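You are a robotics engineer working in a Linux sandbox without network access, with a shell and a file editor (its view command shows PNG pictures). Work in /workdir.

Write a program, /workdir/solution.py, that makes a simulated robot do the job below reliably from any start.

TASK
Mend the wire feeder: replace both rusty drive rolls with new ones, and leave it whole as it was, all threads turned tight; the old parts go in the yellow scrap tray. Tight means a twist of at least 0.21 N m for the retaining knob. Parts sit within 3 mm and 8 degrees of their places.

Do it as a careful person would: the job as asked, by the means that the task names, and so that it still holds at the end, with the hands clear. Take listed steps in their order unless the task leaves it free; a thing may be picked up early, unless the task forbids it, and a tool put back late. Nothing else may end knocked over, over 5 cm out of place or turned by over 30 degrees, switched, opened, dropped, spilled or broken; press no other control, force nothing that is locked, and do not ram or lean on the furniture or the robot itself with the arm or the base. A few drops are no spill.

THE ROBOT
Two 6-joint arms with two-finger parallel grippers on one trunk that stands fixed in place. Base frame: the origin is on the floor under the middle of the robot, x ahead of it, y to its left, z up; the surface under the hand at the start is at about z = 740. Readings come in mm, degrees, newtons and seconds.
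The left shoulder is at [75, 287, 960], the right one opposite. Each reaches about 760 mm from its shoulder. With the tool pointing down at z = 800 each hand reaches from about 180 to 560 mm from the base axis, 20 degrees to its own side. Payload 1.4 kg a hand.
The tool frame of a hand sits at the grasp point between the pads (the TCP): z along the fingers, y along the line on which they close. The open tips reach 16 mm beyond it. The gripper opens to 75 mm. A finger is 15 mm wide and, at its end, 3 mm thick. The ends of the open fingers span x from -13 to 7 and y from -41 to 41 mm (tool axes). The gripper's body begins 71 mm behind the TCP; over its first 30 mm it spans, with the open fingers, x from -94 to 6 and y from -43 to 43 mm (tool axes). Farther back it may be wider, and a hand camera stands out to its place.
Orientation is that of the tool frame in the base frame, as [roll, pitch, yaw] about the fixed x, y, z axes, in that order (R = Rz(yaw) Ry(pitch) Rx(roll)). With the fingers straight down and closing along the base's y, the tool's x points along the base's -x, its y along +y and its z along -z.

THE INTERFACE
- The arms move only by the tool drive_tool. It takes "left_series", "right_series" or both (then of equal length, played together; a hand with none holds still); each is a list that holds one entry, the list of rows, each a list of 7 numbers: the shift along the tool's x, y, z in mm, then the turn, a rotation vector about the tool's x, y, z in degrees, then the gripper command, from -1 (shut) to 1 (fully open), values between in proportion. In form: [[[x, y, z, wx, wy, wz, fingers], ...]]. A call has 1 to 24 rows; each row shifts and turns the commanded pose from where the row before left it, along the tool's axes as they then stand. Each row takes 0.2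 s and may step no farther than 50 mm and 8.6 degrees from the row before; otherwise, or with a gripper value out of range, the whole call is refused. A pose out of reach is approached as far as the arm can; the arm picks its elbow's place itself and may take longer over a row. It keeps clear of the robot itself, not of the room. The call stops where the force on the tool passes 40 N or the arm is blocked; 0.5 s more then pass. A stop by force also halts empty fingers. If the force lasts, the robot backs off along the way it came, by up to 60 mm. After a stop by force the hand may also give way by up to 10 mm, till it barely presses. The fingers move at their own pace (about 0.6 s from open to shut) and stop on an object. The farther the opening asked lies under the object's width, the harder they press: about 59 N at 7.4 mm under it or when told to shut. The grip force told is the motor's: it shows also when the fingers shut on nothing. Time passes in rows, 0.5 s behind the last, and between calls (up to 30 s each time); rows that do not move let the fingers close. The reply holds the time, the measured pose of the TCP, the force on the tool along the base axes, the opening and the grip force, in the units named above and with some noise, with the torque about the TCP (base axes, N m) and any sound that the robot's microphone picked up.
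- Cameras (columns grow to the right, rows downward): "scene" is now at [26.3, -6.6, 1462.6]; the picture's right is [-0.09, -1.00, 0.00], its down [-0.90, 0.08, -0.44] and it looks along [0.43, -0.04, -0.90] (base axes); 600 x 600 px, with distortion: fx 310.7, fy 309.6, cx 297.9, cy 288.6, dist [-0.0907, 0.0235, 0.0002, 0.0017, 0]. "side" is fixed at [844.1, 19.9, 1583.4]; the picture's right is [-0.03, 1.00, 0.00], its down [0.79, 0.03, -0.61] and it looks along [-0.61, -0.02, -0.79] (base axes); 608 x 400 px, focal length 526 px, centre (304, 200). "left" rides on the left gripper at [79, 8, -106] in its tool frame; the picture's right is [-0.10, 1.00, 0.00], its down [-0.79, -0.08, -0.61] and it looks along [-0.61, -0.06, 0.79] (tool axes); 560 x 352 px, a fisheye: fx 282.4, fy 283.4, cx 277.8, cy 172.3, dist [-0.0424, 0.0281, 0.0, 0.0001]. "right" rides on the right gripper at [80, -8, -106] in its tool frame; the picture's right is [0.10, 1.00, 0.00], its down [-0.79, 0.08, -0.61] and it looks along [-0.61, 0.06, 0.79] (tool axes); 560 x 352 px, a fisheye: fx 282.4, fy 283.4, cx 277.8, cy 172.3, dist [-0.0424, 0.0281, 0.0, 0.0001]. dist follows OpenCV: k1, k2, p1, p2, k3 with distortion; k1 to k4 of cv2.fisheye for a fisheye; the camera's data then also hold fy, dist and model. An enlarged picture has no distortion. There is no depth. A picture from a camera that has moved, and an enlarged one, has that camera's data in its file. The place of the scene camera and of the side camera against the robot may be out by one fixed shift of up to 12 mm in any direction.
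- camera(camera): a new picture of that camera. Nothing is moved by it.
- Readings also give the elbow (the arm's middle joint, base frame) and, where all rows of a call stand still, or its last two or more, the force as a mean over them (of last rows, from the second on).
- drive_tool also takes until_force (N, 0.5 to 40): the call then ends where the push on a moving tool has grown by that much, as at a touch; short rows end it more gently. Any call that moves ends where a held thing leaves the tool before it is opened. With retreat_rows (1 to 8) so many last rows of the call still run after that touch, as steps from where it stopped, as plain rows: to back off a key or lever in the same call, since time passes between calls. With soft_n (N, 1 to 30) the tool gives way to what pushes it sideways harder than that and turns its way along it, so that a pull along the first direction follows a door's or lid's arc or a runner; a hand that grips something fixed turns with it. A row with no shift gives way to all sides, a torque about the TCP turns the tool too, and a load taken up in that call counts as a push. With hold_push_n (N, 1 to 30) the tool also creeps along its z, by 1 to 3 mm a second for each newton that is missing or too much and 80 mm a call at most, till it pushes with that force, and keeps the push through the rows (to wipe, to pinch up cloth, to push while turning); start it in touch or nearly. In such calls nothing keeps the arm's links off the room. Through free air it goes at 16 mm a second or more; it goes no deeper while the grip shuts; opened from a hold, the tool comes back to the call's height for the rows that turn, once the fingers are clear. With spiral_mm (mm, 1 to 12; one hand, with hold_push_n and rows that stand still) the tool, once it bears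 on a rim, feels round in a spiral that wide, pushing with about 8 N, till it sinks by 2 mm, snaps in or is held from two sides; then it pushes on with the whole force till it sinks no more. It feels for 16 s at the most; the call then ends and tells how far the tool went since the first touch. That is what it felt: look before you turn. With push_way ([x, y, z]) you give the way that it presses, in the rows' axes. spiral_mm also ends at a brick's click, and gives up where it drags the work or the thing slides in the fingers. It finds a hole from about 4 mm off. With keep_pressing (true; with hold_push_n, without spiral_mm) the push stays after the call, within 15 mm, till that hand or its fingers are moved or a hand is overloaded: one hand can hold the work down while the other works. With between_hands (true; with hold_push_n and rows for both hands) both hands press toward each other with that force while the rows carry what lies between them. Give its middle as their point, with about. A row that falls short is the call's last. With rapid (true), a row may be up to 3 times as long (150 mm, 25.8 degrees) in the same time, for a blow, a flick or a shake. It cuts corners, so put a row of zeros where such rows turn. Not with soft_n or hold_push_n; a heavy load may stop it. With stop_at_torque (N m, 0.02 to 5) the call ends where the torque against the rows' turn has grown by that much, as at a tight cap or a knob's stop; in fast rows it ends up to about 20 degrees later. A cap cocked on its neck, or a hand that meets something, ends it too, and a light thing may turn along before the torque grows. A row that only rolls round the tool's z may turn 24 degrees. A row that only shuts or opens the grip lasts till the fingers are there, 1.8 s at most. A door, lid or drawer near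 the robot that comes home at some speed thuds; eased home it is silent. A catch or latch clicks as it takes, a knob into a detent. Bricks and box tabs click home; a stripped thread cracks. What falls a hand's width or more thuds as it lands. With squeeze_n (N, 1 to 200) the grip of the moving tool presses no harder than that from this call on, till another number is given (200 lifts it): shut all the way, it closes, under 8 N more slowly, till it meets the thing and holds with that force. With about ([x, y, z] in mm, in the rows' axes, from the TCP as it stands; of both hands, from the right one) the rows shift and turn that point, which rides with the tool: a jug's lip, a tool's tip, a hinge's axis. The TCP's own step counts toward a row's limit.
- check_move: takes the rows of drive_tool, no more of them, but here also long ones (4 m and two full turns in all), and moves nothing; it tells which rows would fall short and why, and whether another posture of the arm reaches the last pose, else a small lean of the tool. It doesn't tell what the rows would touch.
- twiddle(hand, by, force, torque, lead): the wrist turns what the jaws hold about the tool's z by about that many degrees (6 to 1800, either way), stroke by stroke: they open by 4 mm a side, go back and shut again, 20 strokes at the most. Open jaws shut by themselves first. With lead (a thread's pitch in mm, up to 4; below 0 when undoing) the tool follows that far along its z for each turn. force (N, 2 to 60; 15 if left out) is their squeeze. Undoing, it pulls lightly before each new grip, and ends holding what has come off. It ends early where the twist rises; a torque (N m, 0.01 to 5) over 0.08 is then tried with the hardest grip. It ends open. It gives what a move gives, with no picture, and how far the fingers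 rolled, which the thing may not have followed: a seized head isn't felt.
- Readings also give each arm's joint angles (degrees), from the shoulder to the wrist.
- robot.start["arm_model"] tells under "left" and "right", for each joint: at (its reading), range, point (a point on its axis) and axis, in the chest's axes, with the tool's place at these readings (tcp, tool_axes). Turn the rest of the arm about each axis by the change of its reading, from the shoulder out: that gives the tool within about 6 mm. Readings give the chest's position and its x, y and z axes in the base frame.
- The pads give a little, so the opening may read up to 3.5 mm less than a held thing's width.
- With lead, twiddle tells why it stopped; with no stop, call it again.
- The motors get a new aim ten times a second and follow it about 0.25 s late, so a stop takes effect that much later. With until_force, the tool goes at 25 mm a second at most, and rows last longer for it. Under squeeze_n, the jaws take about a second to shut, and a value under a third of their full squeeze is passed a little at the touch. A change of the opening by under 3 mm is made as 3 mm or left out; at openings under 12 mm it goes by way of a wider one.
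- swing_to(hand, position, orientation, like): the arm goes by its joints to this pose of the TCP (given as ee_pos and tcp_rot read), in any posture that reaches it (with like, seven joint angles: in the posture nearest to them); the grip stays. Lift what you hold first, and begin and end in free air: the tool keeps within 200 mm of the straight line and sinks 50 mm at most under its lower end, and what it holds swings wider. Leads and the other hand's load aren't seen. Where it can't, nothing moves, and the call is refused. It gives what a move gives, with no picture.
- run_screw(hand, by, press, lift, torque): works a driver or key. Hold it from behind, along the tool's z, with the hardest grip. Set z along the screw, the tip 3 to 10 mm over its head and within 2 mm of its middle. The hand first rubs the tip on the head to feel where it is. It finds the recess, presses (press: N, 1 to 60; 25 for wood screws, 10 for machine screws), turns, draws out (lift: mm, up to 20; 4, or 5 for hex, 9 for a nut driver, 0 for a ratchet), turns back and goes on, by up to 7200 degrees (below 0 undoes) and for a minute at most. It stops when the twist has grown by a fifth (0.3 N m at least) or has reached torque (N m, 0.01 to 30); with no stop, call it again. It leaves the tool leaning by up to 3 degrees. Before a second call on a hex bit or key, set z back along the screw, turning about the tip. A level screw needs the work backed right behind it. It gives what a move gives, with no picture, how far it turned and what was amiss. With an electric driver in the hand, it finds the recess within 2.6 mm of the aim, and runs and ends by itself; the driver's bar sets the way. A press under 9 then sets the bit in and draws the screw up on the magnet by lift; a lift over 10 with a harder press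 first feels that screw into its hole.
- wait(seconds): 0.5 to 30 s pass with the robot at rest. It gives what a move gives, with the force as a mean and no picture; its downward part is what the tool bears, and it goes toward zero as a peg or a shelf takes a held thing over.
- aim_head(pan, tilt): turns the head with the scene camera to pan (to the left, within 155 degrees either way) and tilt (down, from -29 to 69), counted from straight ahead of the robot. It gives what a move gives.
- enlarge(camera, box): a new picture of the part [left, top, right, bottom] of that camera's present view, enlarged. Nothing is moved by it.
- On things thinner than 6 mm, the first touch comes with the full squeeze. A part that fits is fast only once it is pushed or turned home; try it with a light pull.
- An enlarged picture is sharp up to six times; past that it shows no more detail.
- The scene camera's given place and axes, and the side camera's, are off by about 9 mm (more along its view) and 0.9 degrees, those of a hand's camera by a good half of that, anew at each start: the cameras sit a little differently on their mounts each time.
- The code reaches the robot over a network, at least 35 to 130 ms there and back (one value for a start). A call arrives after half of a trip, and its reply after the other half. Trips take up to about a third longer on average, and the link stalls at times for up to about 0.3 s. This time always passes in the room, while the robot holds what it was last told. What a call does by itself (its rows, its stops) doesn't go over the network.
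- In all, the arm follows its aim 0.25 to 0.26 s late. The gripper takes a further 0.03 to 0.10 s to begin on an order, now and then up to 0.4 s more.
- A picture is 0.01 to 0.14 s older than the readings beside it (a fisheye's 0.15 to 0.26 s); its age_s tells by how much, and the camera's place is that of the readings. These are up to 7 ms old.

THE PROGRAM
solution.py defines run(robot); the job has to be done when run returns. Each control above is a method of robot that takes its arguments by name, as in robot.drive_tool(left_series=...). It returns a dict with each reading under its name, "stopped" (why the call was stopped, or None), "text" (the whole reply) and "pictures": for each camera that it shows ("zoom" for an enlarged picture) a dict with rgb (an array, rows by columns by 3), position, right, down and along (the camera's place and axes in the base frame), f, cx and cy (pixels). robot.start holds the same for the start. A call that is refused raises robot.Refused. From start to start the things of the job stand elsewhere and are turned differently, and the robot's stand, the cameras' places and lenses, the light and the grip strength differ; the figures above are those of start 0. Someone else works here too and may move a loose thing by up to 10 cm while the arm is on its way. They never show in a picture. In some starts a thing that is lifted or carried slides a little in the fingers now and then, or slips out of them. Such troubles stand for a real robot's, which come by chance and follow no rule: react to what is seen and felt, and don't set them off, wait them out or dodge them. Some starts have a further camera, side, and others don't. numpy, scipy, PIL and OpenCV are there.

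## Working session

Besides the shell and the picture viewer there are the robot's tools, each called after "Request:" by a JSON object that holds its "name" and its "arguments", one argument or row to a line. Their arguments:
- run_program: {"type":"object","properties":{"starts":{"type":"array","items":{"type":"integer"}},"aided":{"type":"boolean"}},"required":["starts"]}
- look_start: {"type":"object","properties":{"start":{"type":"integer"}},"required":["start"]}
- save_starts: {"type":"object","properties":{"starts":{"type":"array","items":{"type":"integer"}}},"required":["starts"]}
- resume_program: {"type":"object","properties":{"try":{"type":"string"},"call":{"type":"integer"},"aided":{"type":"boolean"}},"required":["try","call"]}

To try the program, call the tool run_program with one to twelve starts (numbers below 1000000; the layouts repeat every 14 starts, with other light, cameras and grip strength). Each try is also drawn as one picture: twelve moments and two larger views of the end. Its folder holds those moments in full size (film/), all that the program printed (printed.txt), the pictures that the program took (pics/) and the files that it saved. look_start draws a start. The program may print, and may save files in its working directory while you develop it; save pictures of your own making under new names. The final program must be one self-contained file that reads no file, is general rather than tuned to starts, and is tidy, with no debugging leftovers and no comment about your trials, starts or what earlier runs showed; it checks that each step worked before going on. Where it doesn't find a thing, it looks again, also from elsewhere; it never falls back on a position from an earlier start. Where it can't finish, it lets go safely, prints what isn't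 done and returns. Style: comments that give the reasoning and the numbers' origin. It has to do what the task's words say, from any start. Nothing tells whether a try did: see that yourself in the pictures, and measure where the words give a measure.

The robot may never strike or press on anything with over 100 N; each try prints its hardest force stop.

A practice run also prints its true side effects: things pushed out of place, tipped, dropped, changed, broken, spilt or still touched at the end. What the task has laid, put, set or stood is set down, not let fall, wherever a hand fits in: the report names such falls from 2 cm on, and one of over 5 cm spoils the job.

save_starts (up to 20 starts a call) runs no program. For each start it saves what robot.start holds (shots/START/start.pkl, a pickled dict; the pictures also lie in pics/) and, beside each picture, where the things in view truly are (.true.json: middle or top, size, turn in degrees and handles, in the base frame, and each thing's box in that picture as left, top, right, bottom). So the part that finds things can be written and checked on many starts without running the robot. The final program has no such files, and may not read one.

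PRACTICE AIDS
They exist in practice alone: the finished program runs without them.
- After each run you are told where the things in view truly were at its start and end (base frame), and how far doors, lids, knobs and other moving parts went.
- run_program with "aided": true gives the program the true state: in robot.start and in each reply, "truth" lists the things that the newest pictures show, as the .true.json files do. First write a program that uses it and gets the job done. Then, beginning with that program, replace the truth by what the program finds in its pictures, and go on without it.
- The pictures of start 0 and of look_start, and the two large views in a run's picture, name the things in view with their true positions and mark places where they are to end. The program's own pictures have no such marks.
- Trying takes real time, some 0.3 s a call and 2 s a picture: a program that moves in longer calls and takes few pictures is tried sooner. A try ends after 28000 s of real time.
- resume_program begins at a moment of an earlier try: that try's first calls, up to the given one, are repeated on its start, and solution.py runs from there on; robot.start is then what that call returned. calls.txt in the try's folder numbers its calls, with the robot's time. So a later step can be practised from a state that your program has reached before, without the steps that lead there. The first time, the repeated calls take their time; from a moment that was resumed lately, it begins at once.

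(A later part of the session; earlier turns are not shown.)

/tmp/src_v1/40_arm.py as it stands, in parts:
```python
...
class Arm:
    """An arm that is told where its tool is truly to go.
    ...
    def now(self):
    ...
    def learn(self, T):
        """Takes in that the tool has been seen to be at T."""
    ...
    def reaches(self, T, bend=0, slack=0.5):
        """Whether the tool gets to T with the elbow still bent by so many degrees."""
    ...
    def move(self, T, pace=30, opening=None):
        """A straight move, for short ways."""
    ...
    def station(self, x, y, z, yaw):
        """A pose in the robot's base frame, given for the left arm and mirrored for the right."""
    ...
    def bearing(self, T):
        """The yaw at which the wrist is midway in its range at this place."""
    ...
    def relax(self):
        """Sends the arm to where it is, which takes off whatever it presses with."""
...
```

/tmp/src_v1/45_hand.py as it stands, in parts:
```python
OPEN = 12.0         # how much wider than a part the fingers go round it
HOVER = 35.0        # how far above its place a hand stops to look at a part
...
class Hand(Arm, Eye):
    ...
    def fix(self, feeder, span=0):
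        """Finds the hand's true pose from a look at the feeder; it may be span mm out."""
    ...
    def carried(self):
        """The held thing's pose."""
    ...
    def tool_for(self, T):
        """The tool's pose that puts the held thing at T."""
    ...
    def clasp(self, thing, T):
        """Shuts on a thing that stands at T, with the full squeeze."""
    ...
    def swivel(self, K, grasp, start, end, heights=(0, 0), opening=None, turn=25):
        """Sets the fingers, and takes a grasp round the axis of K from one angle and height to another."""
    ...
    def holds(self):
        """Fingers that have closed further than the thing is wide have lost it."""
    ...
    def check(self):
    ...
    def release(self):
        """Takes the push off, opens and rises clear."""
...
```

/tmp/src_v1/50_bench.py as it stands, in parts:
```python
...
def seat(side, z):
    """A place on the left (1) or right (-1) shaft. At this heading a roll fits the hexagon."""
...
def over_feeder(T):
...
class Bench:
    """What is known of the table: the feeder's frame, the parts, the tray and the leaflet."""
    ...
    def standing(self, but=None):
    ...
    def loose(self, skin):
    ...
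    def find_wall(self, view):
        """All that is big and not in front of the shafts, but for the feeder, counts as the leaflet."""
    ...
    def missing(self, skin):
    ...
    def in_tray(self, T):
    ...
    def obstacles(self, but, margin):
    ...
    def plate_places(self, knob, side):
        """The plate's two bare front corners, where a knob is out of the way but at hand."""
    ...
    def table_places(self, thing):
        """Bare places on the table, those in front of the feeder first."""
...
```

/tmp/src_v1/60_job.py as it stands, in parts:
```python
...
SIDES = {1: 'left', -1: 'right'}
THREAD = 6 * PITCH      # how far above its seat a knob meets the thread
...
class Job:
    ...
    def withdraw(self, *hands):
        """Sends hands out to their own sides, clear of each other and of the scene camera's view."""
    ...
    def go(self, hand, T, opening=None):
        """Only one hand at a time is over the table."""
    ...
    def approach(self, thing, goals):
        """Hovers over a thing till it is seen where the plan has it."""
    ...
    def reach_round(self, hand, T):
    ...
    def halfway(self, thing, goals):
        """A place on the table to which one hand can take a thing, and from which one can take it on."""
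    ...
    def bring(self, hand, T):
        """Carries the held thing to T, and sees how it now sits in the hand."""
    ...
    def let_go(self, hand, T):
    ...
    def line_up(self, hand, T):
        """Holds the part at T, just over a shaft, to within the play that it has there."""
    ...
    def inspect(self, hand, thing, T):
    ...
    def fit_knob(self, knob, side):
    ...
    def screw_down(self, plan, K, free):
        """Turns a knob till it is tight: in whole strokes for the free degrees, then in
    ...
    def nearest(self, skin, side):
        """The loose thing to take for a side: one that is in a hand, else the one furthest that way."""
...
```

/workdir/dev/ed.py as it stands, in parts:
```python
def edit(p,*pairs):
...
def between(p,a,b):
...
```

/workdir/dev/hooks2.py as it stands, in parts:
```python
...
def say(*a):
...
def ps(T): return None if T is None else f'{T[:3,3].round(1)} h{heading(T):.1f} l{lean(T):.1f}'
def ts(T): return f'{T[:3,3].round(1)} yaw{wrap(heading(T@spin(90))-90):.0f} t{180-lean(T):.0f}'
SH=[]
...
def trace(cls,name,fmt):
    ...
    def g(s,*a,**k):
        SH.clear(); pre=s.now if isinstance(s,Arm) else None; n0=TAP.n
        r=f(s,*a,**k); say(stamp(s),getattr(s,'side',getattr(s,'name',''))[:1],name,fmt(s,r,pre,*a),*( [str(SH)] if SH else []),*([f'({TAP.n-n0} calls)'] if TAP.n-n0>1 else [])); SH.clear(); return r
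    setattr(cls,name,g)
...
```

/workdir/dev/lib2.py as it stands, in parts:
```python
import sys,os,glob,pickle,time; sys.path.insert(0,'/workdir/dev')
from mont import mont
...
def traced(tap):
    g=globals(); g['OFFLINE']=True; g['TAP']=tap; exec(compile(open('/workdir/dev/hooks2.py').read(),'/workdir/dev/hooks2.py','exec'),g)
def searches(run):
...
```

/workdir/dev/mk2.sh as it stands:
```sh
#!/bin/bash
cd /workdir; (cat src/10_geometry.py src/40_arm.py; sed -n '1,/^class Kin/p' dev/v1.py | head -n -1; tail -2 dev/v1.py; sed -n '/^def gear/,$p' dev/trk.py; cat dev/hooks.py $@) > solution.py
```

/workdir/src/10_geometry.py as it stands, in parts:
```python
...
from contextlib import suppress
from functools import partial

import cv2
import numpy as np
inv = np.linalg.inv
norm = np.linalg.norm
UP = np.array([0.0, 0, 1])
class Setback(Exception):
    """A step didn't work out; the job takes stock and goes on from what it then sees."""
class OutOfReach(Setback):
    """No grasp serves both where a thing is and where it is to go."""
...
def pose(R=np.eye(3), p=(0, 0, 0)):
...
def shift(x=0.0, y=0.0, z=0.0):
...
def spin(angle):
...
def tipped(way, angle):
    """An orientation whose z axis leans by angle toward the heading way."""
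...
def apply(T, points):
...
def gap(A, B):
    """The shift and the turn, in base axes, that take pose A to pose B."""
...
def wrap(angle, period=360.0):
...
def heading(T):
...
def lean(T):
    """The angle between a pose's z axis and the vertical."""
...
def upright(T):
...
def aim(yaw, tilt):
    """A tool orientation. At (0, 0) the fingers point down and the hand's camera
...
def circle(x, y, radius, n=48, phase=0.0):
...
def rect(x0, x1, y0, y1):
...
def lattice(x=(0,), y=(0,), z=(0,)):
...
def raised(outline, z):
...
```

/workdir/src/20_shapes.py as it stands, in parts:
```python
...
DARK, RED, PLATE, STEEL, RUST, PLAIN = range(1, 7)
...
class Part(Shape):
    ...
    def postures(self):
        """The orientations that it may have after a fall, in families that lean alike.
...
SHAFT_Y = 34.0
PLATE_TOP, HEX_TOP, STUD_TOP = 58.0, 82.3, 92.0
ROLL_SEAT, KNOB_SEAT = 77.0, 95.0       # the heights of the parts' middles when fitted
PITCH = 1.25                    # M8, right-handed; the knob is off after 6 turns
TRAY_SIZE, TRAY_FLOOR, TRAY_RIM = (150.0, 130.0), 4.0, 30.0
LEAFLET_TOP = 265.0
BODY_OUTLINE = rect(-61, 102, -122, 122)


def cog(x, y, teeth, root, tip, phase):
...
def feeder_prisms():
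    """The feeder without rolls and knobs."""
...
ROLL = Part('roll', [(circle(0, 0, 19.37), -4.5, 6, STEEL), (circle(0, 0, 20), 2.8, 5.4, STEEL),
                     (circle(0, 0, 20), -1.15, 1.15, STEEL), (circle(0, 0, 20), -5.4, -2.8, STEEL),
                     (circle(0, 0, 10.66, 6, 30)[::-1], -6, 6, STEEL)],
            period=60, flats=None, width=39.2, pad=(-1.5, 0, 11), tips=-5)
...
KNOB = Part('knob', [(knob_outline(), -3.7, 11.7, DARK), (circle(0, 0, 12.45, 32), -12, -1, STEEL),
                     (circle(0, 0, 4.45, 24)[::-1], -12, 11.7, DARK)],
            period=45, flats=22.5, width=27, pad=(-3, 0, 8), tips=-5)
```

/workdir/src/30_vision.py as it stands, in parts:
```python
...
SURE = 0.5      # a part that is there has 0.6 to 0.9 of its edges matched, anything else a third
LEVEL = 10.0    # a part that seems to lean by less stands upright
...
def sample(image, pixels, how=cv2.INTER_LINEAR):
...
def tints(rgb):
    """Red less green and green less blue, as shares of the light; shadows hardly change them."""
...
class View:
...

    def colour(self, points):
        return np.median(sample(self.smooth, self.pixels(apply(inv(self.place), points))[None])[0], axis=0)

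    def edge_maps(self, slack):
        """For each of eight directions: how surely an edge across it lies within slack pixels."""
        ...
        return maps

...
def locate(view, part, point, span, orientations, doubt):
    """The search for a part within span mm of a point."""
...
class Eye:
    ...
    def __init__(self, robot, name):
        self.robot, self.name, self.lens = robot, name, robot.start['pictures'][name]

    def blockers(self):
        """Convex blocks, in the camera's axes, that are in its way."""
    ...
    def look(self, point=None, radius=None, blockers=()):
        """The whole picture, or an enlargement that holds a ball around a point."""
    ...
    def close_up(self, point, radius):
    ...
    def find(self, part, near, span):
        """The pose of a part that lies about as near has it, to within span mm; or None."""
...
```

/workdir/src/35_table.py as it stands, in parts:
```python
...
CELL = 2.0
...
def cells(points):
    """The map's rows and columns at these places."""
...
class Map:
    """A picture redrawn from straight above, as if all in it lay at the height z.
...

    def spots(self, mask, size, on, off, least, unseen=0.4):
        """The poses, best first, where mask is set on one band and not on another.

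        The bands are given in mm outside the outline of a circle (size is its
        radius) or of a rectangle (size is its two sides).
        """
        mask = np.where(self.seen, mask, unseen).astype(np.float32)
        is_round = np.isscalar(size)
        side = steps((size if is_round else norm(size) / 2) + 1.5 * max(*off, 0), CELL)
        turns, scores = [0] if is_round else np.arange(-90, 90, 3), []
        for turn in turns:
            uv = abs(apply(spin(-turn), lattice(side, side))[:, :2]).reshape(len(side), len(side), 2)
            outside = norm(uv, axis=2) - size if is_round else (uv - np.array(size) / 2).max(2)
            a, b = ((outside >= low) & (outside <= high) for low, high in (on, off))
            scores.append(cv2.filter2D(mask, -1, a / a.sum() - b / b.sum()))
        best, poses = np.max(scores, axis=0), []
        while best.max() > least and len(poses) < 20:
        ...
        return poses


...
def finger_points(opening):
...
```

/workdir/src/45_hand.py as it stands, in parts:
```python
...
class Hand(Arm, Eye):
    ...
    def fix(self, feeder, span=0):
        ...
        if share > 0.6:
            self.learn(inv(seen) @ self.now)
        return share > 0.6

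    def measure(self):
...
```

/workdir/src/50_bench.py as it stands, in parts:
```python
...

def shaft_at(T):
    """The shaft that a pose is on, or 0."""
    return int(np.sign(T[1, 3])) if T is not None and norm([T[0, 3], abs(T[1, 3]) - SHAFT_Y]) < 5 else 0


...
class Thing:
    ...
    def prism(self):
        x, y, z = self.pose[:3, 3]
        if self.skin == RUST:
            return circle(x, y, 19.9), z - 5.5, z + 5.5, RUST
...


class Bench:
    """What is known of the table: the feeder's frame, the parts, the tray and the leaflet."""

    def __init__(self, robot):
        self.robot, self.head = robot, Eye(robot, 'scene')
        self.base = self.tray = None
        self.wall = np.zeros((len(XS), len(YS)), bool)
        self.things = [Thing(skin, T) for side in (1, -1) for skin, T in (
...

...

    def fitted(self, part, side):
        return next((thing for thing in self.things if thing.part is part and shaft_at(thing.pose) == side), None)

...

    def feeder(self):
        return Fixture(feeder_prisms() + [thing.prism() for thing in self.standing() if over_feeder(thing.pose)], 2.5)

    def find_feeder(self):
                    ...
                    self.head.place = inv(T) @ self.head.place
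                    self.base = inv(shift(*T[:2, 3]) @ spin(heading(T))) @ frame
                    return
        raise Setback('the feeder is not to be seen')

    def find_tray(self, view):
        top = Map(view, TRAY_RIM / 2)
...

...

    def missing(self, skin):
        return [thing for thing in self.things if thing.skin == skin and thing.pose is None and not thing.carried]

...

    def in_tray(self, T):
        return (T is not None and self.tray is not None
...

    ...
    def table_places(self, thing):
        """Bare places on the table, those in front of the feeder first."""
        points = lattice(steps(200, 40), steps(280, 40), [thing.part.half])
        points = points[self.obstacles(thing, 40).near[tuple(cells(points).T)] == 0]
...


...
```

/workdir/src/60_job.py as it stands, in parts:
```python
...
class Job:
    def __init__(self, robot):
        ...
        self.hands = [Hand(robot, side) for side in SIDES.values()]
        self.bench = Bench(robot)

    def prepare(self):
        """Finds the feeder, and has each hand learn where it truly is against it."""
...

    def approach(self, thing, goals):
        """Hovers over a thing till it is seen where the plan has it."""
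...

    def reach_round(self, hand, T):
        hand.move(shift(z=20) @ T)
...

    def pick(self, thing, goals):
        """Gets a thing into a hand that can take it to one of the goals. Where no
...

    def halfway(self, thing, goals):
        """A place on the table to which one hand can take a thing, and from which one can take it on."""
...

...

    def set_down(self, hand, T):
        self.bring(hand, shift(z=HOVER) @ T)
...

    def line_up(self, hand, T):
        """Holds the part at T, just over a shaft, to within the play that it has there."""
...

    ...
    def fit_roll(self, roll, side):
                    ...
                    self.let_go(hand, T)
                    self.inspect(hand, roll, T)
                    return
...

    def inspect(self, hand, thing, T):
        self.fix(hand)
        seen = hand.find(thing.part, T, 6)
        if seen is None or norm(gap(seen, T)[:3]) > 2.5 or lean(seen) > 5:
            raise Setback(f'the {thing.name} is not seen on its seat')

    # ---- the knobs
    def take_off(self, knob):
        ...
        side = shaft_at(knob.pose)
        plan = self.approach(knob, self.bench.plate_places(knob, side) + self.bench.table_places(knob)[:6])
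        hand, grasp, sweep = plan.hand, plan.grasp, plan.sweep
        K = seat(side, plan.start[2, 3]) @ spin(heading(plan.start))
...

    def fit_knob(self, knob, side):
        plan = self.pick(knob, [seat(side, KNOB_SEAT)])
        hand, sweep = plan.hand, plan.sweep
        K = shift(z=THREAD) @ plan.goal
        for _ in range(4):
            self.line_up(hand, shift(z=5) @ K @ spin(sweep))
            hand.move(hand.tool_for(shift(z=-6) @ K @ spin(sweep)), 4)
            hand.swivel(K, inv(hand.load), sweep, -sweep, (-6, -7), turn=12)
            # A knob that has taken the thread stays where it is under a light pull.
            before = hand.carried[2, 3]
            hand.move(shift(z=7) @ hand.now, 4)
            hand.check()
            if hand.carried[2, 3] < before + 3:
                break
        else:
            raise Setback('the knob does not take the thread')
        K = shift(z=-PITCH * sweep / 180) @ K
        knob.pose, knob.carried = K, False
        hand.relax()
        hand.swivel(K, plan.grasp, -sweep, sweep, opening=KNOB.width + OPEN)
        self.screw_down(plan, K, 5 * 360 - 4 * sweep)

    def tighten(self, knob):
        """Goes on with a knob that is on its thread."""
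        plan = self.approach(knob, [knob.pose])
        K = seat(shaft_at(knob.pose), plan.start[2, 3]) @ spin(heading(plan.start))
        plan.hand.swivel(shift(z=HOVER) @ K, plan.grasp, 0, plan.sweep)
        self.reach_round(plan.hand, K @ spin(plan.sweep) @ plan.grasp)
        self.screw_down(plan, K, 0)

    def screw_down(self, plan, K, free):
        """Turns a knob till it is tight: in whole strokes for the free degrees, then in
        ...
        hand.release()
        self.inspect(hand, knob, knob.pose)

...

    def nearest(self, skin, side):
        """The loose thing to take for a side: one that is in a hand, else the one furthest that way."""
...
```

```bash
cd /workdir && python3 - <<'EOF'
import sys; sys.path.insert(0,'dev')
from ed import *
edit('src/30_vision.py',
(between('src/30_vision.py','    def colour(self','    def edge_maps('),'''    def warmth(self, points):
        """How much redder than blue the picture mostly is at these points."""
        pixels = self.pixels(apply(inv(self.place), points))
        return np.median(tints(sample(self.smooth, pixels[None])).sum(-1))

'''),
('''robot.start['pictures'][name]
''','''robot.start['pictures'][name]
        self.cast = 0.0     # the warmth of grey things in its pictures
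'''))
edit('src/20_shapes.py',
('''BODY_OUTLINE = rect(-61, 102, -122, 122)
''','''BODY_OUTLINE = rect(-61, 102, -122, 122)
PLATE_POINTS = lattice(np.linspace(-45, 75, 9), np.linspace(-75, 75, 9), [PLATE_TOP])
'''))
edit('src/45_hand.py',
('''            self.learn(inv(seen) @ self.now)
''','''            self.learn(inv(seen) @ self.now)
            self.cast = view.warmth(apply(seen, PLATE_POINTS))
'''))
edit('src/50_bench.py',
('''    """The shaft that a pose is on, or 0."""
    return int(np.sign(T[1, 3])) if T is not None and norm([T[0, 3], abs(T[1, 3]) - SHAFT_Y]) < 5 else 0
''','''    """The shaft that a pose is on, or 0."""
    return int(np.sign(T[1, 3])) if T is not None and off_shaft(T) < 5 and lean(T) < LEVEL else 0
'''),
('''def shaft_at(T):''','''def off_shaft(T):
    return norm([T[0, 3], abs(T[1, 3]) - SHAFT_Y])


def shaft_at(T):'''),
(between('src/50_bench.py','        if self.skin == RUST:','class Bench'),'''        if self.skin == RUST and lean(self.pose) < LEVEL:
            return circle(x, y, 19.9), z - 5.5, z + 5.5, RUST
        corners = apply(self.pose, self.part.hull)
        return cv2.convexHull(np.float32(corners[:, :2]))[:, 0], corners[:, 2].min(), corners[:, 2].max() + 1, PLAIN


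'''),
('''        self.base = self.tray = None
''','''        self.base = self.tray = self.at_first = None
'''),
('''                    self.base = inv(shift(*T[:2, 3]) @ spin(heading(T))) @ frame
''','''                    self.base = inv(shift(*T[:2, 3]) @ spin(heading(T))) @ frame
                    view = self.feeder_view()
                    self.at_first, self.head.cast = Map(view, 70).rgb, view.warmth(PLATE_POINTS)
'''),
('''    def find_tray(self''','''    def feeder_view(self):
        return self.head.look((20, 0, PLATE_TOP), 150)

    def find_tray(self'''),
(between('src/50_bench.py','    def missing(self','    def in_tray'),'''    def table_spots(self, view):
        """Places beside the feeder where something small is not of the table's colour."""
        top = Map(view, 10, feeder_prisms())
        spots = top.spots(top.odd, 16, (-16, 0), (11, 17), 0.2, unseen=0.2)
        # The table's front edge is 215 mm from the shafts.
        return [T for T in spots if not top.bulk[tuple(cells(T[:3, 3]))] and T[0, 3] > -200 and abs(T[1, 3]) < 600]

    def feeder_spots(self):
        """Places on the feeder that don't look as they did at first."""
        top = Map(self.feeder_view(), 70)
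        changed = norm(np.log((top.rgb + 25) / (self.at_first + 25)), axis=2) > 0.15
        return [T for T in top.spots(changed, 13, (-13, 0), None, 0.25, unseen=0) if over_feeder(T)]

    def resting(self, part, T):
        """A seen pose, put right by what is known of how things lie."""
        if part is ROLL and lean(T) > 90:
            T = T @ tipped(0, 180)
        if lean(T) < LEVEL:
            T = upright(T)
        if over_feeder(T):
            return T
        return shift(z=TRAY_FLOOR * self.in_tray(T) - apply(T, part.hull)[:, 2].min()) @ T

    def find_parts(self, eye, spots):
        """Looks closely at each spot for a missing part, however it may lie."""
        for spot in spots:
            parts = [part for part in (ROLL, KNOB) if any(thing.part is part for thing in self.missing())
                     and not self.known(part, spot)]
            if not parts:
                continue
            view = eye.close_up(spot[:3, 3], ROLL.radius + 14)
            part, T, share = max(((part, *locate(view, part, spot[:3, 3], 14, family, (10, 10, 10, 8, 8, 12)))
                                  for part in parts for family in part.postures()), key=lambda result: result[2])
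            # Rust is warmer than grey by 0.17, new steel not at all.
            rusty = view.warmth(apply(T, raised(circle(0, 0, 15), 0))) > eye.cast + 0.1
            skin = DARK if part is KNOB else RUST if rusty else STEEL
            thing = next((thing for thing in self.missing() if thing.skin == skin), None)
            if thing and share > SURE and not self.known(part, T):
                thing.pose = self.resting(part, T)

    def known(self, part, T):
        return any(thing.part is part and norm(gap(T, thing.pose)[:2]) < 15 for thing in self.standing())

    def survey(self):
        """Takes stock with the scene camera, while the arms are out of its way. Loose
        things may have been moved, so what isn't on the feeder is looked for anew."""
        view = self.head.look()
        self.tray, self.wall = self.find_tray(view), self.find_wall(view)
        for thing in self.standing():
            if not over_feeder(thing.pose):
                thing.pose = None
        self.find_parts(self.head, self.table_spots(view))
        if self.missing():
            self.find_parts(self.head, self.feeder_spots())

'''),
('''    def fitted(self''','''    def missing(self):
        return [thing for thing in self.things if thing.pose is None and not thing.carried]

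    def fitted(self'''),
('''    def feeder(self):''','''    def fallen(self, thing):
        """Whether a thing is tipped, hangs on a shaft or is in the way of one. Scrap may lie as it likes."""
        T = thing.pose
        if shaft_at(T):
            return thing.part is ROLL and T[2, 3] > ROLL_SEAT + 5
        if thing.skin == RUST and self.in_tray(T):
            return False
        return lean(T) > LEVEL or off_shaft(T) < thing.part.radius + ROLL.radius + 5

    def feeder(self):'''),
("        points = lattice(steps(200, 40), steps(280, 40), [thing.part.half])","        points = lattice(steps(160, 40), steps(280, 40), [thing.part.half])"),
)
open('/workdir/src/50_bench.py','a').write('''


class Rescue:
    """A hand and a grasp for a thing that has fallen, and the tilt at which to put it down.

    The fingers close along the level line across the thing's axis, so that tilting the
    tool turns it toward upright; the last 15 degrees it tips by itself. Where there is
    no room for that, it is first taken to a bare place as it lies.
    """

    # Beyond these, the gripper's body or its camera comes down on the table.
    LOWEST, HIGHEST = -35, 40

    def __init__(self, bench, hands, thing):
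        self.thing, self.start, part = thing, thing.pose, thing.part
        slant, way = lean(self.start), np.degrees(np.arctan2(*self.start[1::-1, 2]))
        if LEVEL < slant < 180 - LEVEL:
            ways = [(way, 1), (way + 180, -1)]
        else:
            ways = [(heading(self.start) + 22.5 + turn, sign) for turn in range(0, 360, 45) for sign in (1, -1)]
        tilts = sorted(range(self.LOWEST, self.HIGHEST + 1, 5), key=abs)
        fingers = finger_points(part.width + OPEN)
        for turn, margin in product((min(slant, self.HIGHEST - self.LOWEST), 0), (4, 2)):
            self.room = bench.obstacles(thing, margin)
            for tilt, lift, self.hand, (yaw, sign) in product(tilts, (0, 1.5, 3), hands, ways):
                tool = shift(*self.start[:3, 3] + lift * UP) @ aim(yaw, tilt) @ shift(*-part.pad)
                self.grasp, self.tilt = inv(self.start) @ tool, tilt + sign * turn
                if (self.LOWEST <= self.tilt <= self.HIGHEST and abs(wrap(yaw - self.hand.bearing(tool))) < 105
                        and self.room.free(tool, fingers) and self.hand.reaches(tool, 30)
                        and self.hand.reaches(shift(z=22) @ tool, slack=2.5)):
                    return
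        raise OutOfReach(f'no hand can get at the {thing.name}')
''')
edit('src/10_geometry.py',("from functools import partial\n","from functools import partial\nfrom itertools import product\n"))
edit('src/35_table.py',
(between('src/35_table.py','    def spots(','        best, poses'),'''    def spots(self, mask, size, on, off, least, unseen=0.4):
        """The poses, best first, where mask is set on one band and not on another, if given.

        The bands are in mm outside the outline of a circle (size is its radius) or of a
        rectangle (size is its two sides). What isn't seen counts with the share unseen.
        """
        mask = np.where(self.seen, mask, unseen).astype(np.float32)
        is_round = np.isscalar(size)
        side = steps((size if is_round else norm(size) / 2) + 35, CELL)
        turns, scores = [0] if is_round else np.arange(-90, 90, 3), []
        for turn in turns:
            uv = abs(apply(spin(-turn), lattice(side, side))[:, :2]).reshape(len(side), len(side), 2)
            outside = norm(uv, axis=2) - size if is_round else (uv - np.array(size) / 2).max(2)
            bands = [(outside >= low) & (outside <= high) for low, high in filter(None, (on, off))]
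            scores.append(cv2.filter2D(mask, -1, sum(sign * band / band.sum() for sign, band in zip((1, -1), bands))))
'''))

J='src/60_job.py'
edit(J,
(between(J,'    def approach(self','    def reach_round'),'''    def approach(self, thing, planner):
        """Hovers over a thing till it is seen where the plan has it."""
        for _ in range(4):
            plan = planner()
            hand = plan.hand
            self.go(hand, shift(z=HOVER) @ plan.start @ plan.grasp, thing.part.width + OPEN)
            self.fix(hand)
            seen = hand.find(thing.part, plan.start, 8 if shaft_at(plan.start) else 20)
            if seen is None:
                if not (thing.skin == RUST and shaft_at(thing.pose)):
                    thing.pose = None
                raise Setback(f'the {thing.name} is not where it was')
            if LEVEL < lean(plan.start) < 180 - LEVEL:
                seen = seen @ spin(-heading(inv(plan.start) @ seen))    # how it is rolled doesn't matter
            thing.pose, step = self.bench.resting(thing.part, seen), gap(plan.start, seen)
            if norm(step[:2]) < 8 and norm(step[3:]) < 8:
                plan.start = seen
                return plan
        raise Setback(f'the {thing.name} is seen in a new place each time')

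'''),
(between(J,'    def pick(self','    def halfway'),'''    def lift(self, plan):
        hand, thing, tool = plan.hand, plan.thing, plan.start @ plan.grasp
        self.reach_round(hand, tool)
        hand.clasp(thing, plan.start)
        thing.pose, thing.carried, hand.grasp = None, True, plan.grasp
        hand.move(shift(z=HOVER) @ tool, 6)
        hand.check()

    def pick(self, thing, goals):
        """Gets a thing into a hand that can take it to one of the goals. Where no
        hand reaches both ends, it changes hands on the table."""
        if thing in self.bench.missing():
            raise Setback(f'the {thing.name} is not to be found')
        planner = partial(Plan, self.bench, self.hands, thing, goals)
        try:
            plan = planner()
        except OutOfReach:
            plan = self.pick(thing, [self.halfway(thing, goals)])
            self.set_down(plan.hand, plan.goal)
        if not thing.carried:
            plan = self.approach(thing, planner)
            self.lift(plan)
        return plan

'''),
(between(J,'    def set_down(self','    def line_up'),'''    def lower(self, hand, T):
        """Lowers the held thing to T and on till it is felt to stand, and lets go."""
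        hand.move(hand.tool_for(shift(z=8) @ T), 15)
        free = hand.force[2]
        for depth in (5, 11, 17, 23):
            hand.move(hand.tool_for(shift(z=-depth) @ T), 4)
            hand.check()
            if hand.force[2] > free + 5 or hand.carried[2, 3] > T[2, 3] - depth + 5:
                break
        self.let_go(hand, shift(*hand.carried[:2, 3], T[2, 3]) @ spin(heading(hand.carried)))

    def set_down(self, hand, T):
        self.bring(hand, shift(z=HOVER) @ T)
        self.lower(hand, T)

    def put_aside(self, hand, tilt):
        """Lays the held thing on a bare part of the table with the tool at this tilt,
        and sees how it comes to rest."""
        thing = hand.held
        room, fingers = self.bench.obstacles(thing, 4), finger_points(thing.part.width + OPEN)
        for place, turn in product(self.bench.table_places(thing), (0, -45, 45)):
            tool = shift(*place[:2, 3]) @ aim(hand.bearing(place) + turn, tilt) @ shift(*-hand.load[:3, 3])
            tool[2, 3] -= apply(tool, np.vstack([fingers, apply(hand.load, thing.part.hull)]))[:, 2].min()
            if room.free(tool, fingers) and hand.reaches(tool, 35):
                self.go(hand, shift(z=HOVER) @ tool)
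                hand.check()
                self.lower(hand, tool @ hand.load)
                return self.take_stock()
        raise Setback(f'there is no place to lay the {thing.name}')

    def rescue(self, thing):
        plan = self.approach(thing, partial(Rescue, self.bench, self.hands, thing))
        self.lift(plan)
        self.put_aside(plan.hand, plan.tilt)

'''),
('''        if seen is None or norm(gap(seen, T)[:3]) > 2.5 or lean(seen) > 5:
            raise Setback(f'the {thing.name} is not seen on its seat')
''','''XX'''),
(between(J,'    def inspect(self','        if seen is None or norm(gap(seen, T)'),'''    def inspect(self, hand, thing):
        """Sees that a thing sits within the 3 mm and 8 degrees asked for, if need be from further up."""
        for again in (False, True):
            if again:
                hand.move(shift(z=25) @ hand.now @ spin(15 * np.sign(hand.q[5])), 10)
            self.fix(hand)
            seen = hand.find(thing.part, thing.pose, 8)
            if seen is not None and norm(gap(seen, thing.pose)[:3]) < 2.8 and lean(seen) < 6:
                return
        thing.pose, thing.tight = None, False
        raise Setback(f'the {thing.name} is not seen on its seat')
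'''),
("XX",""),
("self.inspect(hand, roll, T)","self.inspect(hand, roll)"),
("self.inspect(hand, knob, knob.pose)","self.inspect(hand, knob)"),
('''        plan = self.approach(knob, self.bench.plate_places(knob, side) + self.bench.table_places(knob)[:6])
''','''        places = self.bench.plate_places(knob, side) + self.bench.table_places(knob)[:6]
        plan = self.approach(knob, partial(Plan, self.bench, self.hands, knob, places))
'''),
(between(J,'    def fit_knob(self','    def screw_down'),'''    def fit_knob(self, knob, side):
        plan = self.pick(knob, [seat(side, KNOB_SEAT)])
        hand, sweep = plan.hand, plan.sweep
        K = shift(z=THREAD) @ plan.goal
        for _ in range(5):
            self.line_up(hand, shift(z=5) @ K @ spin(sweep))
            # Aiming 6 mm too low presses with about 5 N, but also sends the soft arm aside.
            lead = np.zeros(2)
            for _ in range(4):
                hand.move(hand.tool_for(shift(*lead, -6) @ K @ spin(sweep)), 4)
                miss = gap(hand.carried, K)[:2]
                if norm(miss) < 1.2:
                    break
                lead += 0.7 * miss
            hand.swivel(shift(*lead) @ K, inv(hand.load), sweep, -sweep, (-6, -7), turn=12)
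            # A knob that has taken the thread stays where it is under a light pull.
            before = hand.carried[2, 3]
            hand.move(shift(z=13) @ hand.now, 4)
            hand.check()
            if hand.carried[2, 3] < before + 5:
                break
        else:
            raise Setback('the knob does not take the thread')
        K = shift(z=-PITCH * sweep / 180) @ K
        knob.pose, knob.carried = K, False
        hand.relax()
        hand.swivel(K, plan.grasp, -sweep, sweep, opening=KNOB.width + OPEN)
        self.screw_down(plan, K, 5 * 360 - 4 * sweep)

'''),
(between(J,'    def nearest(self',None),'''    def spare(self, skin, side):
        """The loose thing to take for a side: one that is in a hand, else the one furthest that way."""
        return max(self.bench.loose(skin), key=lambda thing: (
            thing.carried, -np.inf if thing.pose is None else side * thing.pose[1, 3]))

    def steps(self):
        """What is still to do, in the leaflet's order: words, and the step where it can be taken."""
        bench = self.bench
        knobs, rolls = ({side: bench.fitted(part, side) for side in SIDES} for part in (KNOB, ROLL))
        new = {side: bool(roll) and roll.skin == STEEL and not bench.fallen(roll) for side, roll in rolls.items()}
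        done = {side: new[side] and bool(knob) and knob.tight for side, knob in knobs.items()}
        for thing in filter(bench.fallen, bench.standing()):
            yield f'picking up a fallen {thing.name}', partial(self.rescue, thing)
        for side, name in SIDES.items():
            if knobs[side] and not done[side]:
                yield f'taking the {name} knob off', partial(self.take_off, knobs[side])
        for roll in bench.loose(RUST):
            if not bench.in_tray(roll.pose):
                yield 'scrapping a loose rusty roll', partial(self.scrap, roll)
        for side, name in SIDES.items():
            if rolls[side] and rolls[side].skin == RUST:
                yield f'scrapping the {name} rusty roll', not knobs[side] and partial(self.scrap, rolls[side])
        for side, name in SIDES.items():
            if not new[side]:
                roll = not rolls[side] and not knobs[side] and self.spare(STEEL, side)
                yield f'fitting the {name} new roll', roll and partial(self.fit_roll, roll, side)
        for side, name in SIDES.items():
            if not done[side]:
                knob = new[side] and not knobs[side] and self.spare(DARK, side)
                yield f'fitting the {name} knob', knob and partial(self.fit_knob, knob, side)

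    def take_stock(self):
        """Frees the hands and finds the parts; those that the scene camera
        doesn't show are looked for with the hands' cameras."""
        for hand in self.hands:
            if hand.held and not (hand.held.carried and hand.holds()):
                hand.release()
        self.withdraw(*self.hands)
        self.bench.survey()
        for lookout, hand in product(range(3), self.hands):
            T = [hand.station(300, 330, 960, -60), hand.station(300, 260, 960, 20),
                 spin(hand.bearing(np.eye(4))) @ shift(-70, 0, 200) @ aim(0, 0)][lookout]
            if self.bench.missing() and not hand.held and hand.reaches(T, 35):
                spots = self.bench.changes if over_feeder(T @ shift(-70)) else None
                self.go(hand, T, 75)
                self.bench.find_parts(hand, spots or self.bench.table_spots(hand.look()))

    def unload(self, but=None):
        """Lays what the hands still carry on the table."""
        for hand in self.hands:
            if hand.held and hand.held is not but:
                self.put_aside(hand, np.degrees(np.arcsin(-hand.now[2, 0])))

    def attempt(self, words, step):
        try:
            step()
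            return True
        except (Setback, self.robot.Refused) as setback:
            print(f'Setback in {words}: {setback}.')
            return False

    def mend(self):
        """Takes the first step that can be taken, till none is left; after a setback it takes stock."""
        while True:
            words, step = next(((w, s) for w, s in self.steps() if s and self.tries[w] < 5), (None, None))
            if step is None:
                return
            self.tries[words] += 1
            if not self.attempt(words, lambda: (self.unload(but=step.args[0]), step())):
                self.attempt('taking stock', self.take_stock)


def run(robot):
    job = Job(robot)
    if job.attempt('finding the feeder', job.prepare):
        for _ in range(2):      # the last look may turn up more to do
            job.mend()
            job.attempt('emptying the hands', job.unload)
            job.attempt('checking the work', job.take_stock)
            if not any(job.steps()):
                break
    left = [words for words, _ in job.steps()]
    print('Not done: ' + '; '.join(left) + '.' if left else 'Both rolls are replaced and both knobs are tight.')
'''),
("        self.bench = Bench(robot)\n","        self.bench = Bench(robot)\n        self.tries = Counter()\n"),
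)
edit('src/50_bench.py',
('''        if self.missing():
            self.find_parts(self.head, self.feeder_spots())
''','''        if self.missing():
            self.changes = self.feeder_spots()
            self.find_parts(self.head, self.changes)
'''),
("        self.base = self.tray = self.at_first = None\n","        self.base = self.tray = self.at_first = self.changes = None\n"))
EOF
cat > dev/drop.py <<'EOF'

# ---- injected drops: the fingers open by accident at a random row of a carry
import random
DROP={}
_send=Arm.send
def send(s,steps,**o):
    if not DROP:
        rng=DROP['rng']=random.Random(int(abs(TAP.start['left_ee_pos'][0]*1000)+TAP.start['left_ee_pos'][2]*10)); DROP['left']={'knob':2,'rusty roll':1,'new roll':1}; DROP['seen']=set()
    rng=DROP['rng']
    if s.held and s.held.carried and not o and len(steps)>3 and DROP['left'][s.held.name] and not DROP.get('busy') and rng.random()<P_DROP:
        DROP['left'][s.held.name]-=1; k=rng.randrange(1,len(steps)); w=s.held.part.width+14
        say('DROP',s.held.name,'row',k,'of',len(steps))
        _send(s,steps[:k]+[(q,w) for q,_ in steps[k:k+3]]+[(None,w)]*3)
        raise Setback('dropped')
    return _send(s,steps,**o)
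Arm.send=send
P_DROP=.3
_rescue=Job.rescue
def rescue(s,t):
    DROP['busy']=1
    try: return _rescue(s,t)
    finally: DROP['busy']=0
Job.rescue=rescue
EOF
cat >> dev/hooks2.py <<'EOF'
trace(Rescue,'__init__',lambda s,r,p,*a:f'RESCUE {s.thing.name} {s.hand.side} m{s.room.margin} {ps(s.start)} tool {ts(s.start@s.grasp)} end tilt {s.tilt:.0f}')
trace(Bench,'find_parts',lambda s,r,p,eye,spots:f'{eye.name} spots {[tuple(int(v) for v in T[:2,3]) for T in spots]} missing {[t.name for t in s.missing()]}')
EOF
python3 - <<'EOF'
import sys; sys.path.insert(0,'/workdir/dev')
from ed import *
edit('dev/hooks2.py',("*( [str(SH)] if SH else [])","*( [' '.join(f'{a}{b*100:.0f}' for a,b in SH)] if SH else [])"))
EOF
dev/mk.sh dev/hooks2.py dev/main.py dev/drop.py
```

```text
1921 lines
```

Request:
{"name": "run_program", "arguments": {
  "starts": [70,71,72,73],
  "aided": true
}}

```text
start 70: the program ran to its end; ended at 1535 s after 569 calls; force stops 0; side effects: none; picture: runs/024_start70/film.png
truly, at the start (base frame, mm): drive roll middle [317.0, 221.0, 746.0], turned 124.0 degrees; drive roll middle [286.0, -4.0, 746.0], turned -72.0 degrees; retaining knob middle [395.0, 34.0, 835.0], turned -90.0 degrees; retaining knob middle [395.0, -34.0, 835.0], turned -90.0 degrees; rusty drive roll middle [395.0, 34.0, 817.0], turned -90.0 degrees; rusty drive roll middle [395.0, -34.0, 817.0], turned -90.0 degrees; feeder scrap top [374.0, -261.0, 744.0], turned -51.0 degrees; yellow scrap tray middle [374.0, -261.0, 755.0], turned -51.0 degrees; wire feeder leaflet middle [640.0, 100.0, 873.0], turned -90.0 degrees
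truly, at the end (base frame, mm): drive roll middle [395.0, 35.0, 821.0], turned 90.0 degrees; drive roll middle [328.0, 246.0, 746.0], turned -87.0 degrees; retaining knob middle [362.0, 72.0, 810.0], turned 180.0 degrees; retaining knob middle [361.0, -73.0, 810.0], turned 180.0 degrees; rusty drive roll middle [384.0, 0.0, 812.0], turned -97.0 degrees; rusty drive roll middle [395.0, -285.0, 750.0], turned -141.0 degrees; feeder scrap top [374.0, -261.0, 744.0], turned -51.0 degrees; yellow scrap tray middle [374.0, -261.0, 755.0], turned -51.0 degrees
ing the left knob off: dropped.
Setback in picking up a fallen knob: no hand can get at the knob.
Setback in picking up a fallen knob: no hand can get at the knob.
Setback in picking up a fallen knob: no hand can get at the knob.
Setback in picking up a fallen knob: no hand can get at the knob.
Setback in picking up a fallen knob: no hand can get at the knob.
Setback in scrapping the left rusty roll: dropped.
Setback in picking up a fallen rusty roll: no hand can get at the rusty roll.
Setback in picking up a fallen rusty roll: no hand can get at the rusty roll.
Setback in picking up a fallen rusty roll: no hand can get at the rusty roll.
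Setback in picking up a fallen rusty roll: no hand can get at the rusty roll.
Setback in picking up a fallen rusty roll: no hand can get at the rusty roll.
Setback in scrapping a loose rusty roll: no hand can bring the rusty roll to its place.
Setback in scrapping a loose rusty roll: no hand can bring the rusty roll to its place.
Setback in scrapping a loose rusty roll: no hand can bring the rusty roll to its place.
Setback in scrapping a loose rusty roll: no hand can bring the rusty roll to its place.
Setback in scrapping a loose rusty roll: no hand can bring the rusty roll to its place.
Setback in fitting the left new roll: dropped.
Setback in fitting the left new roll: the roll does not go on.
Setback in fitting the left new roll: the roll does not go on.
Setback in fitting the left new roll: the roll does not go on.
   [539] STOP stopped in row 15 (left hand): the held thing left the tool; the commanded pose is now the measured one
   [539] SOUND thud
Setback in taking stock: the left hand was stopped: stopped in row 15 (left hand): the held thing left the tool; the commanded pose is now the measured one.
Setback in fitting the left new roll: the new roll is not in the left hand.
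Setback in fitting the right new roll: no hand can bring the new roll to its place.
Setback in fitting the right new roll: no hand can bring the new roll to its place.
Setback in fitting the right new roll: no hand can bring the new roll to its place.
Setback in fitting the right new roll: no hand can bring the new roll to its place.
Setback in fitting the right new roll: no hand can bring the new roll to its place.
Not done: picking up a fallen knob; picking up a fallen rusty roll; picking up a fallen new roll; scrapping a loose rusty roll; fitting the left new roll; fitting the right new roll; fitting the left knob; fitting the right knob.

start 71: the program ran to its end; ended at 1162 s after 317 calls; force stops 0; side effects: none; picture: runs/024_start71/film.png
truly, at the start (base frame, mm): drive roll middle [338.0, 324.0, 746.0], turned 126.0 degrees; drive roll middle [504.0, 192.0, 746.0], turned -140.0 degrees; retaining knob middle [445.0, 34.0, 835.0], turned -90.0 degrees; retaining knob middle [445.0, -34.0, 835.0], turned -90.0 degrees; rusty drive roll middle [445.0, 34.0, 817.0], turned -90.0 degrees; rusty drive roll middle [445.0, -34.0, 817.0], turned -90.0 degrees; feeder scrap top [510.0, -286.0, 744.0], turned -85.0 degrees; yellow scrap tray middle [510.0, -286.0, 755.0], turned -85.0 degrees
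truly, at the end (base frame, mm): 
Setback in taking the right knob off: dropped.
Setback in picking up a fallen knob: no hand can get at the knob.
Setback in picking up a fallen knob: no hand can get at the knob.
Setback in picking up a fallen knob: no hand can get at the knob.
Setback in picking up a fallen knob: no hand can get at the knob.
Setback in picking up a fallen knob: no hand can get at the knob.
Setback in scrapping the left rusty roll: dropped.
Setback in scrapping the right rusty roll: no hand can bring the rusty roll to its place.
Setback in scrapping the right rusty roll: no hand can bring the rusty roll to its place.
Setback in scrapping the right rusty roll: no hand can bring the rusty roll to its place.
Setback in scrapping the right rusty roll: no hand can bring the rusty roll to its place.
Setback in scrapping the right rusty roll: no hand can bring the rusty roll to its place.
Setback in fitting the left knob: dropped.
Not done: picking up a fallen knob; scrapping the right rusty roll; fitting the right new roll; fitting the right knob.

start 72: the program ran to its end; ended at 1183 s after 553 calls; force stops 0; side effects: none; picture: runs/024_start72/film.png
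truly, at the start (base frame, mm): drive roll middle [524.0, 145.0, 746.0], turned -157.0 degrees; drive roll middle [393.0, 276.0, 746.0], turned 56.0 degrees; retaining knob middle [495.0, 34.0, 835.0], turned -90.0 degrees; retaining knob middle [495.0, -34.0, 835.0], turned -90.0 degrees; rusty drive roll middle [495.0, 34.0, 817.0], turned -90.0 degrees; rusty drive roll middle [495.0, -34.0, 817.0], turned -90.0 degrees; feeder scrap top [446.0, -227.0, 744.0], turned -101.0 degrees; yellow scrap tray middle [446.0, -227.0, 755.0], turned -101.0 degrees
truly, at the end (base frame, mm): drive roll middle [495.0, -34.0, 817.0], turned -87.0 degrees; drive roll middle [495.0, 34.0, 817.0], turned -27.0 degrees; retaining knob middle [495.0, 34.0, 835.0], turned -95.0 degrees; retaining knob middle [495.0, -34.0, 835.0], turned -91.0 degrees; rusty drive roll middle [459.0, -200.0, 750.0], turned -72.0 degrees; rusty drive roll middle [503.0, -86.0, 818.0], turned -120.0 degrees; feeder scrap top [446.0, -227.0, 744.0], turned -101.0 degrees
Setback in taking the right knob off: dropped.
Setback in picking up a fallen knob: no hand can get at the knob.
Setback in scrapping the right rusty roll: dropped.
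Setback in picking up a fallen rusty roll: no hand can get at the rusty roll.
Setback in picking up a fallen rusty roll: no hand can get at the rusty roll.
Setback in picking up a fallen rusty roll: no hand can get at the rusty roll.
Setback in picking up a fallen rusty roll: no hand can get at the rusty roll.
Setback in picking up a fallen rusty roll: no hand can get at the rusty roll.
Setback in scrapping a loose rusty roll: no hand can bring the rusty roll to its place.
Setback in scrapping a loose rusty roll: no hand can bring the rusty roll to its place.
Setback in scrapping a loose rusty roll: no hand can bring the rusty roll to its place.
Setback in scrapping a loose rusty roll: no hand can bring the rusty roll to its place.
Setback in scrapping a loose rusty roll: no hand can bring the rusty roll to its place.
   [262] STOP stopped in row 11 (left hand): the held thing left the tool; the commanded pose is now the measured one
   [262] SOUND thud
Setback in fitting the left new roll: the left hand was stopped: stopped in row 11 (left hand): the held thing left the tool; the commanded pose is now the measured one.
Not done: picking up a fallen rusty roll; scrapping a loose rusty roll.

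start 73: the program ran to its end; ended at 1795 s after 595 calls; force stops 0; side effects: none; picture: runs/024_start73/film.png
truly, at the start (base frame, mm): drive roll middle [454.0, 254.0, 746.0], turned -27.0 degrees; drive roll middle [343.0, 14.0, 746.0], turned 109.0 degrees; retaining knob middle [445.0, 84.0, 835.0], turned -90.0 degrees; retaining knob middle [445.0, 16.0, 835.0], turned -90.0 degrees; rusty drive roll middle [445.0, 84.0, 817.0], turned -90.0 degrees; rusty drive roll middle [445.0, 16.0, 817.0], turned -90.0 degrees; feeder scrap top [364.0, -262.0, 744.0], turned -72.0 degrees; yellow scrap tray middle [364.0, -262.0, 755.0], turned -72.0 degrees; wire feeder leaflet middle [675.0, 99.0, 873.0], turned -84.0 degrees
truly, at the end (base frame, mm): drive roll middle [445.0, 84.0, 817.0], turned -151.0 degrees; drive roll middle [445.0, 16.0, 817.0], turned 30.0 degrees; retaining knob middle [445.0, 16.0, 835.0], turned -92.0 degrees; retaining knob middle [446.0, 79.0, 843.0], turned -132.0 degrees; rusty drive roll middle [379.0, -291.0, 750.0], turned -162.0 degrees; rusty drive roll middle [361.0, -235.0, 750.0], turned -102.0 degrees; feeder scrap top [364.0, -262.0, 744.0], turned -72.0 degrees; yellow scrap tray middle [364.0, -262.0, 755.0], turned -72.0 degrees
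Setback in picking up a fallen new roll: the new roll is not where it was.
Setback in picking up a fallen new roll: the new roll is not where it was.
Setback in picking up a fallen new roll: the new roll is not where it was.
Setback in picking up a fallen new roll: the new roll is not where it was.
Setback in picking up a fallen new roll: the new roll is not where it was.
Setback in scrapping the left rusty roll: dropped.
Setback in fitting the left new roll: the new roll is not where it was.
Setback in fitting the left new roll: dropped.
Setback in fitting the left knob: dropped.
Setback in picking up a fallen knob: the knob is not where it was.
Setback in picking up a fallen knob: the knob is not where it was.
Setback in fitting the left knob: dropped.
Setback in fitting the left knob: no hand can bring the knob to its place.
Setback in fitting the left knob: no hand can bring the knob to its place.
Setback in fitting the left knob: no hand can bring the knob to its place.
Setback in fitting the right knob: the knob is not where it was.
Setback in fitting the right knob: the knob is not where it was.
Setback in fitting the right knob: the knob is not where it was.
Not done: picking up a fallen knob; fitting the left knob.
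```

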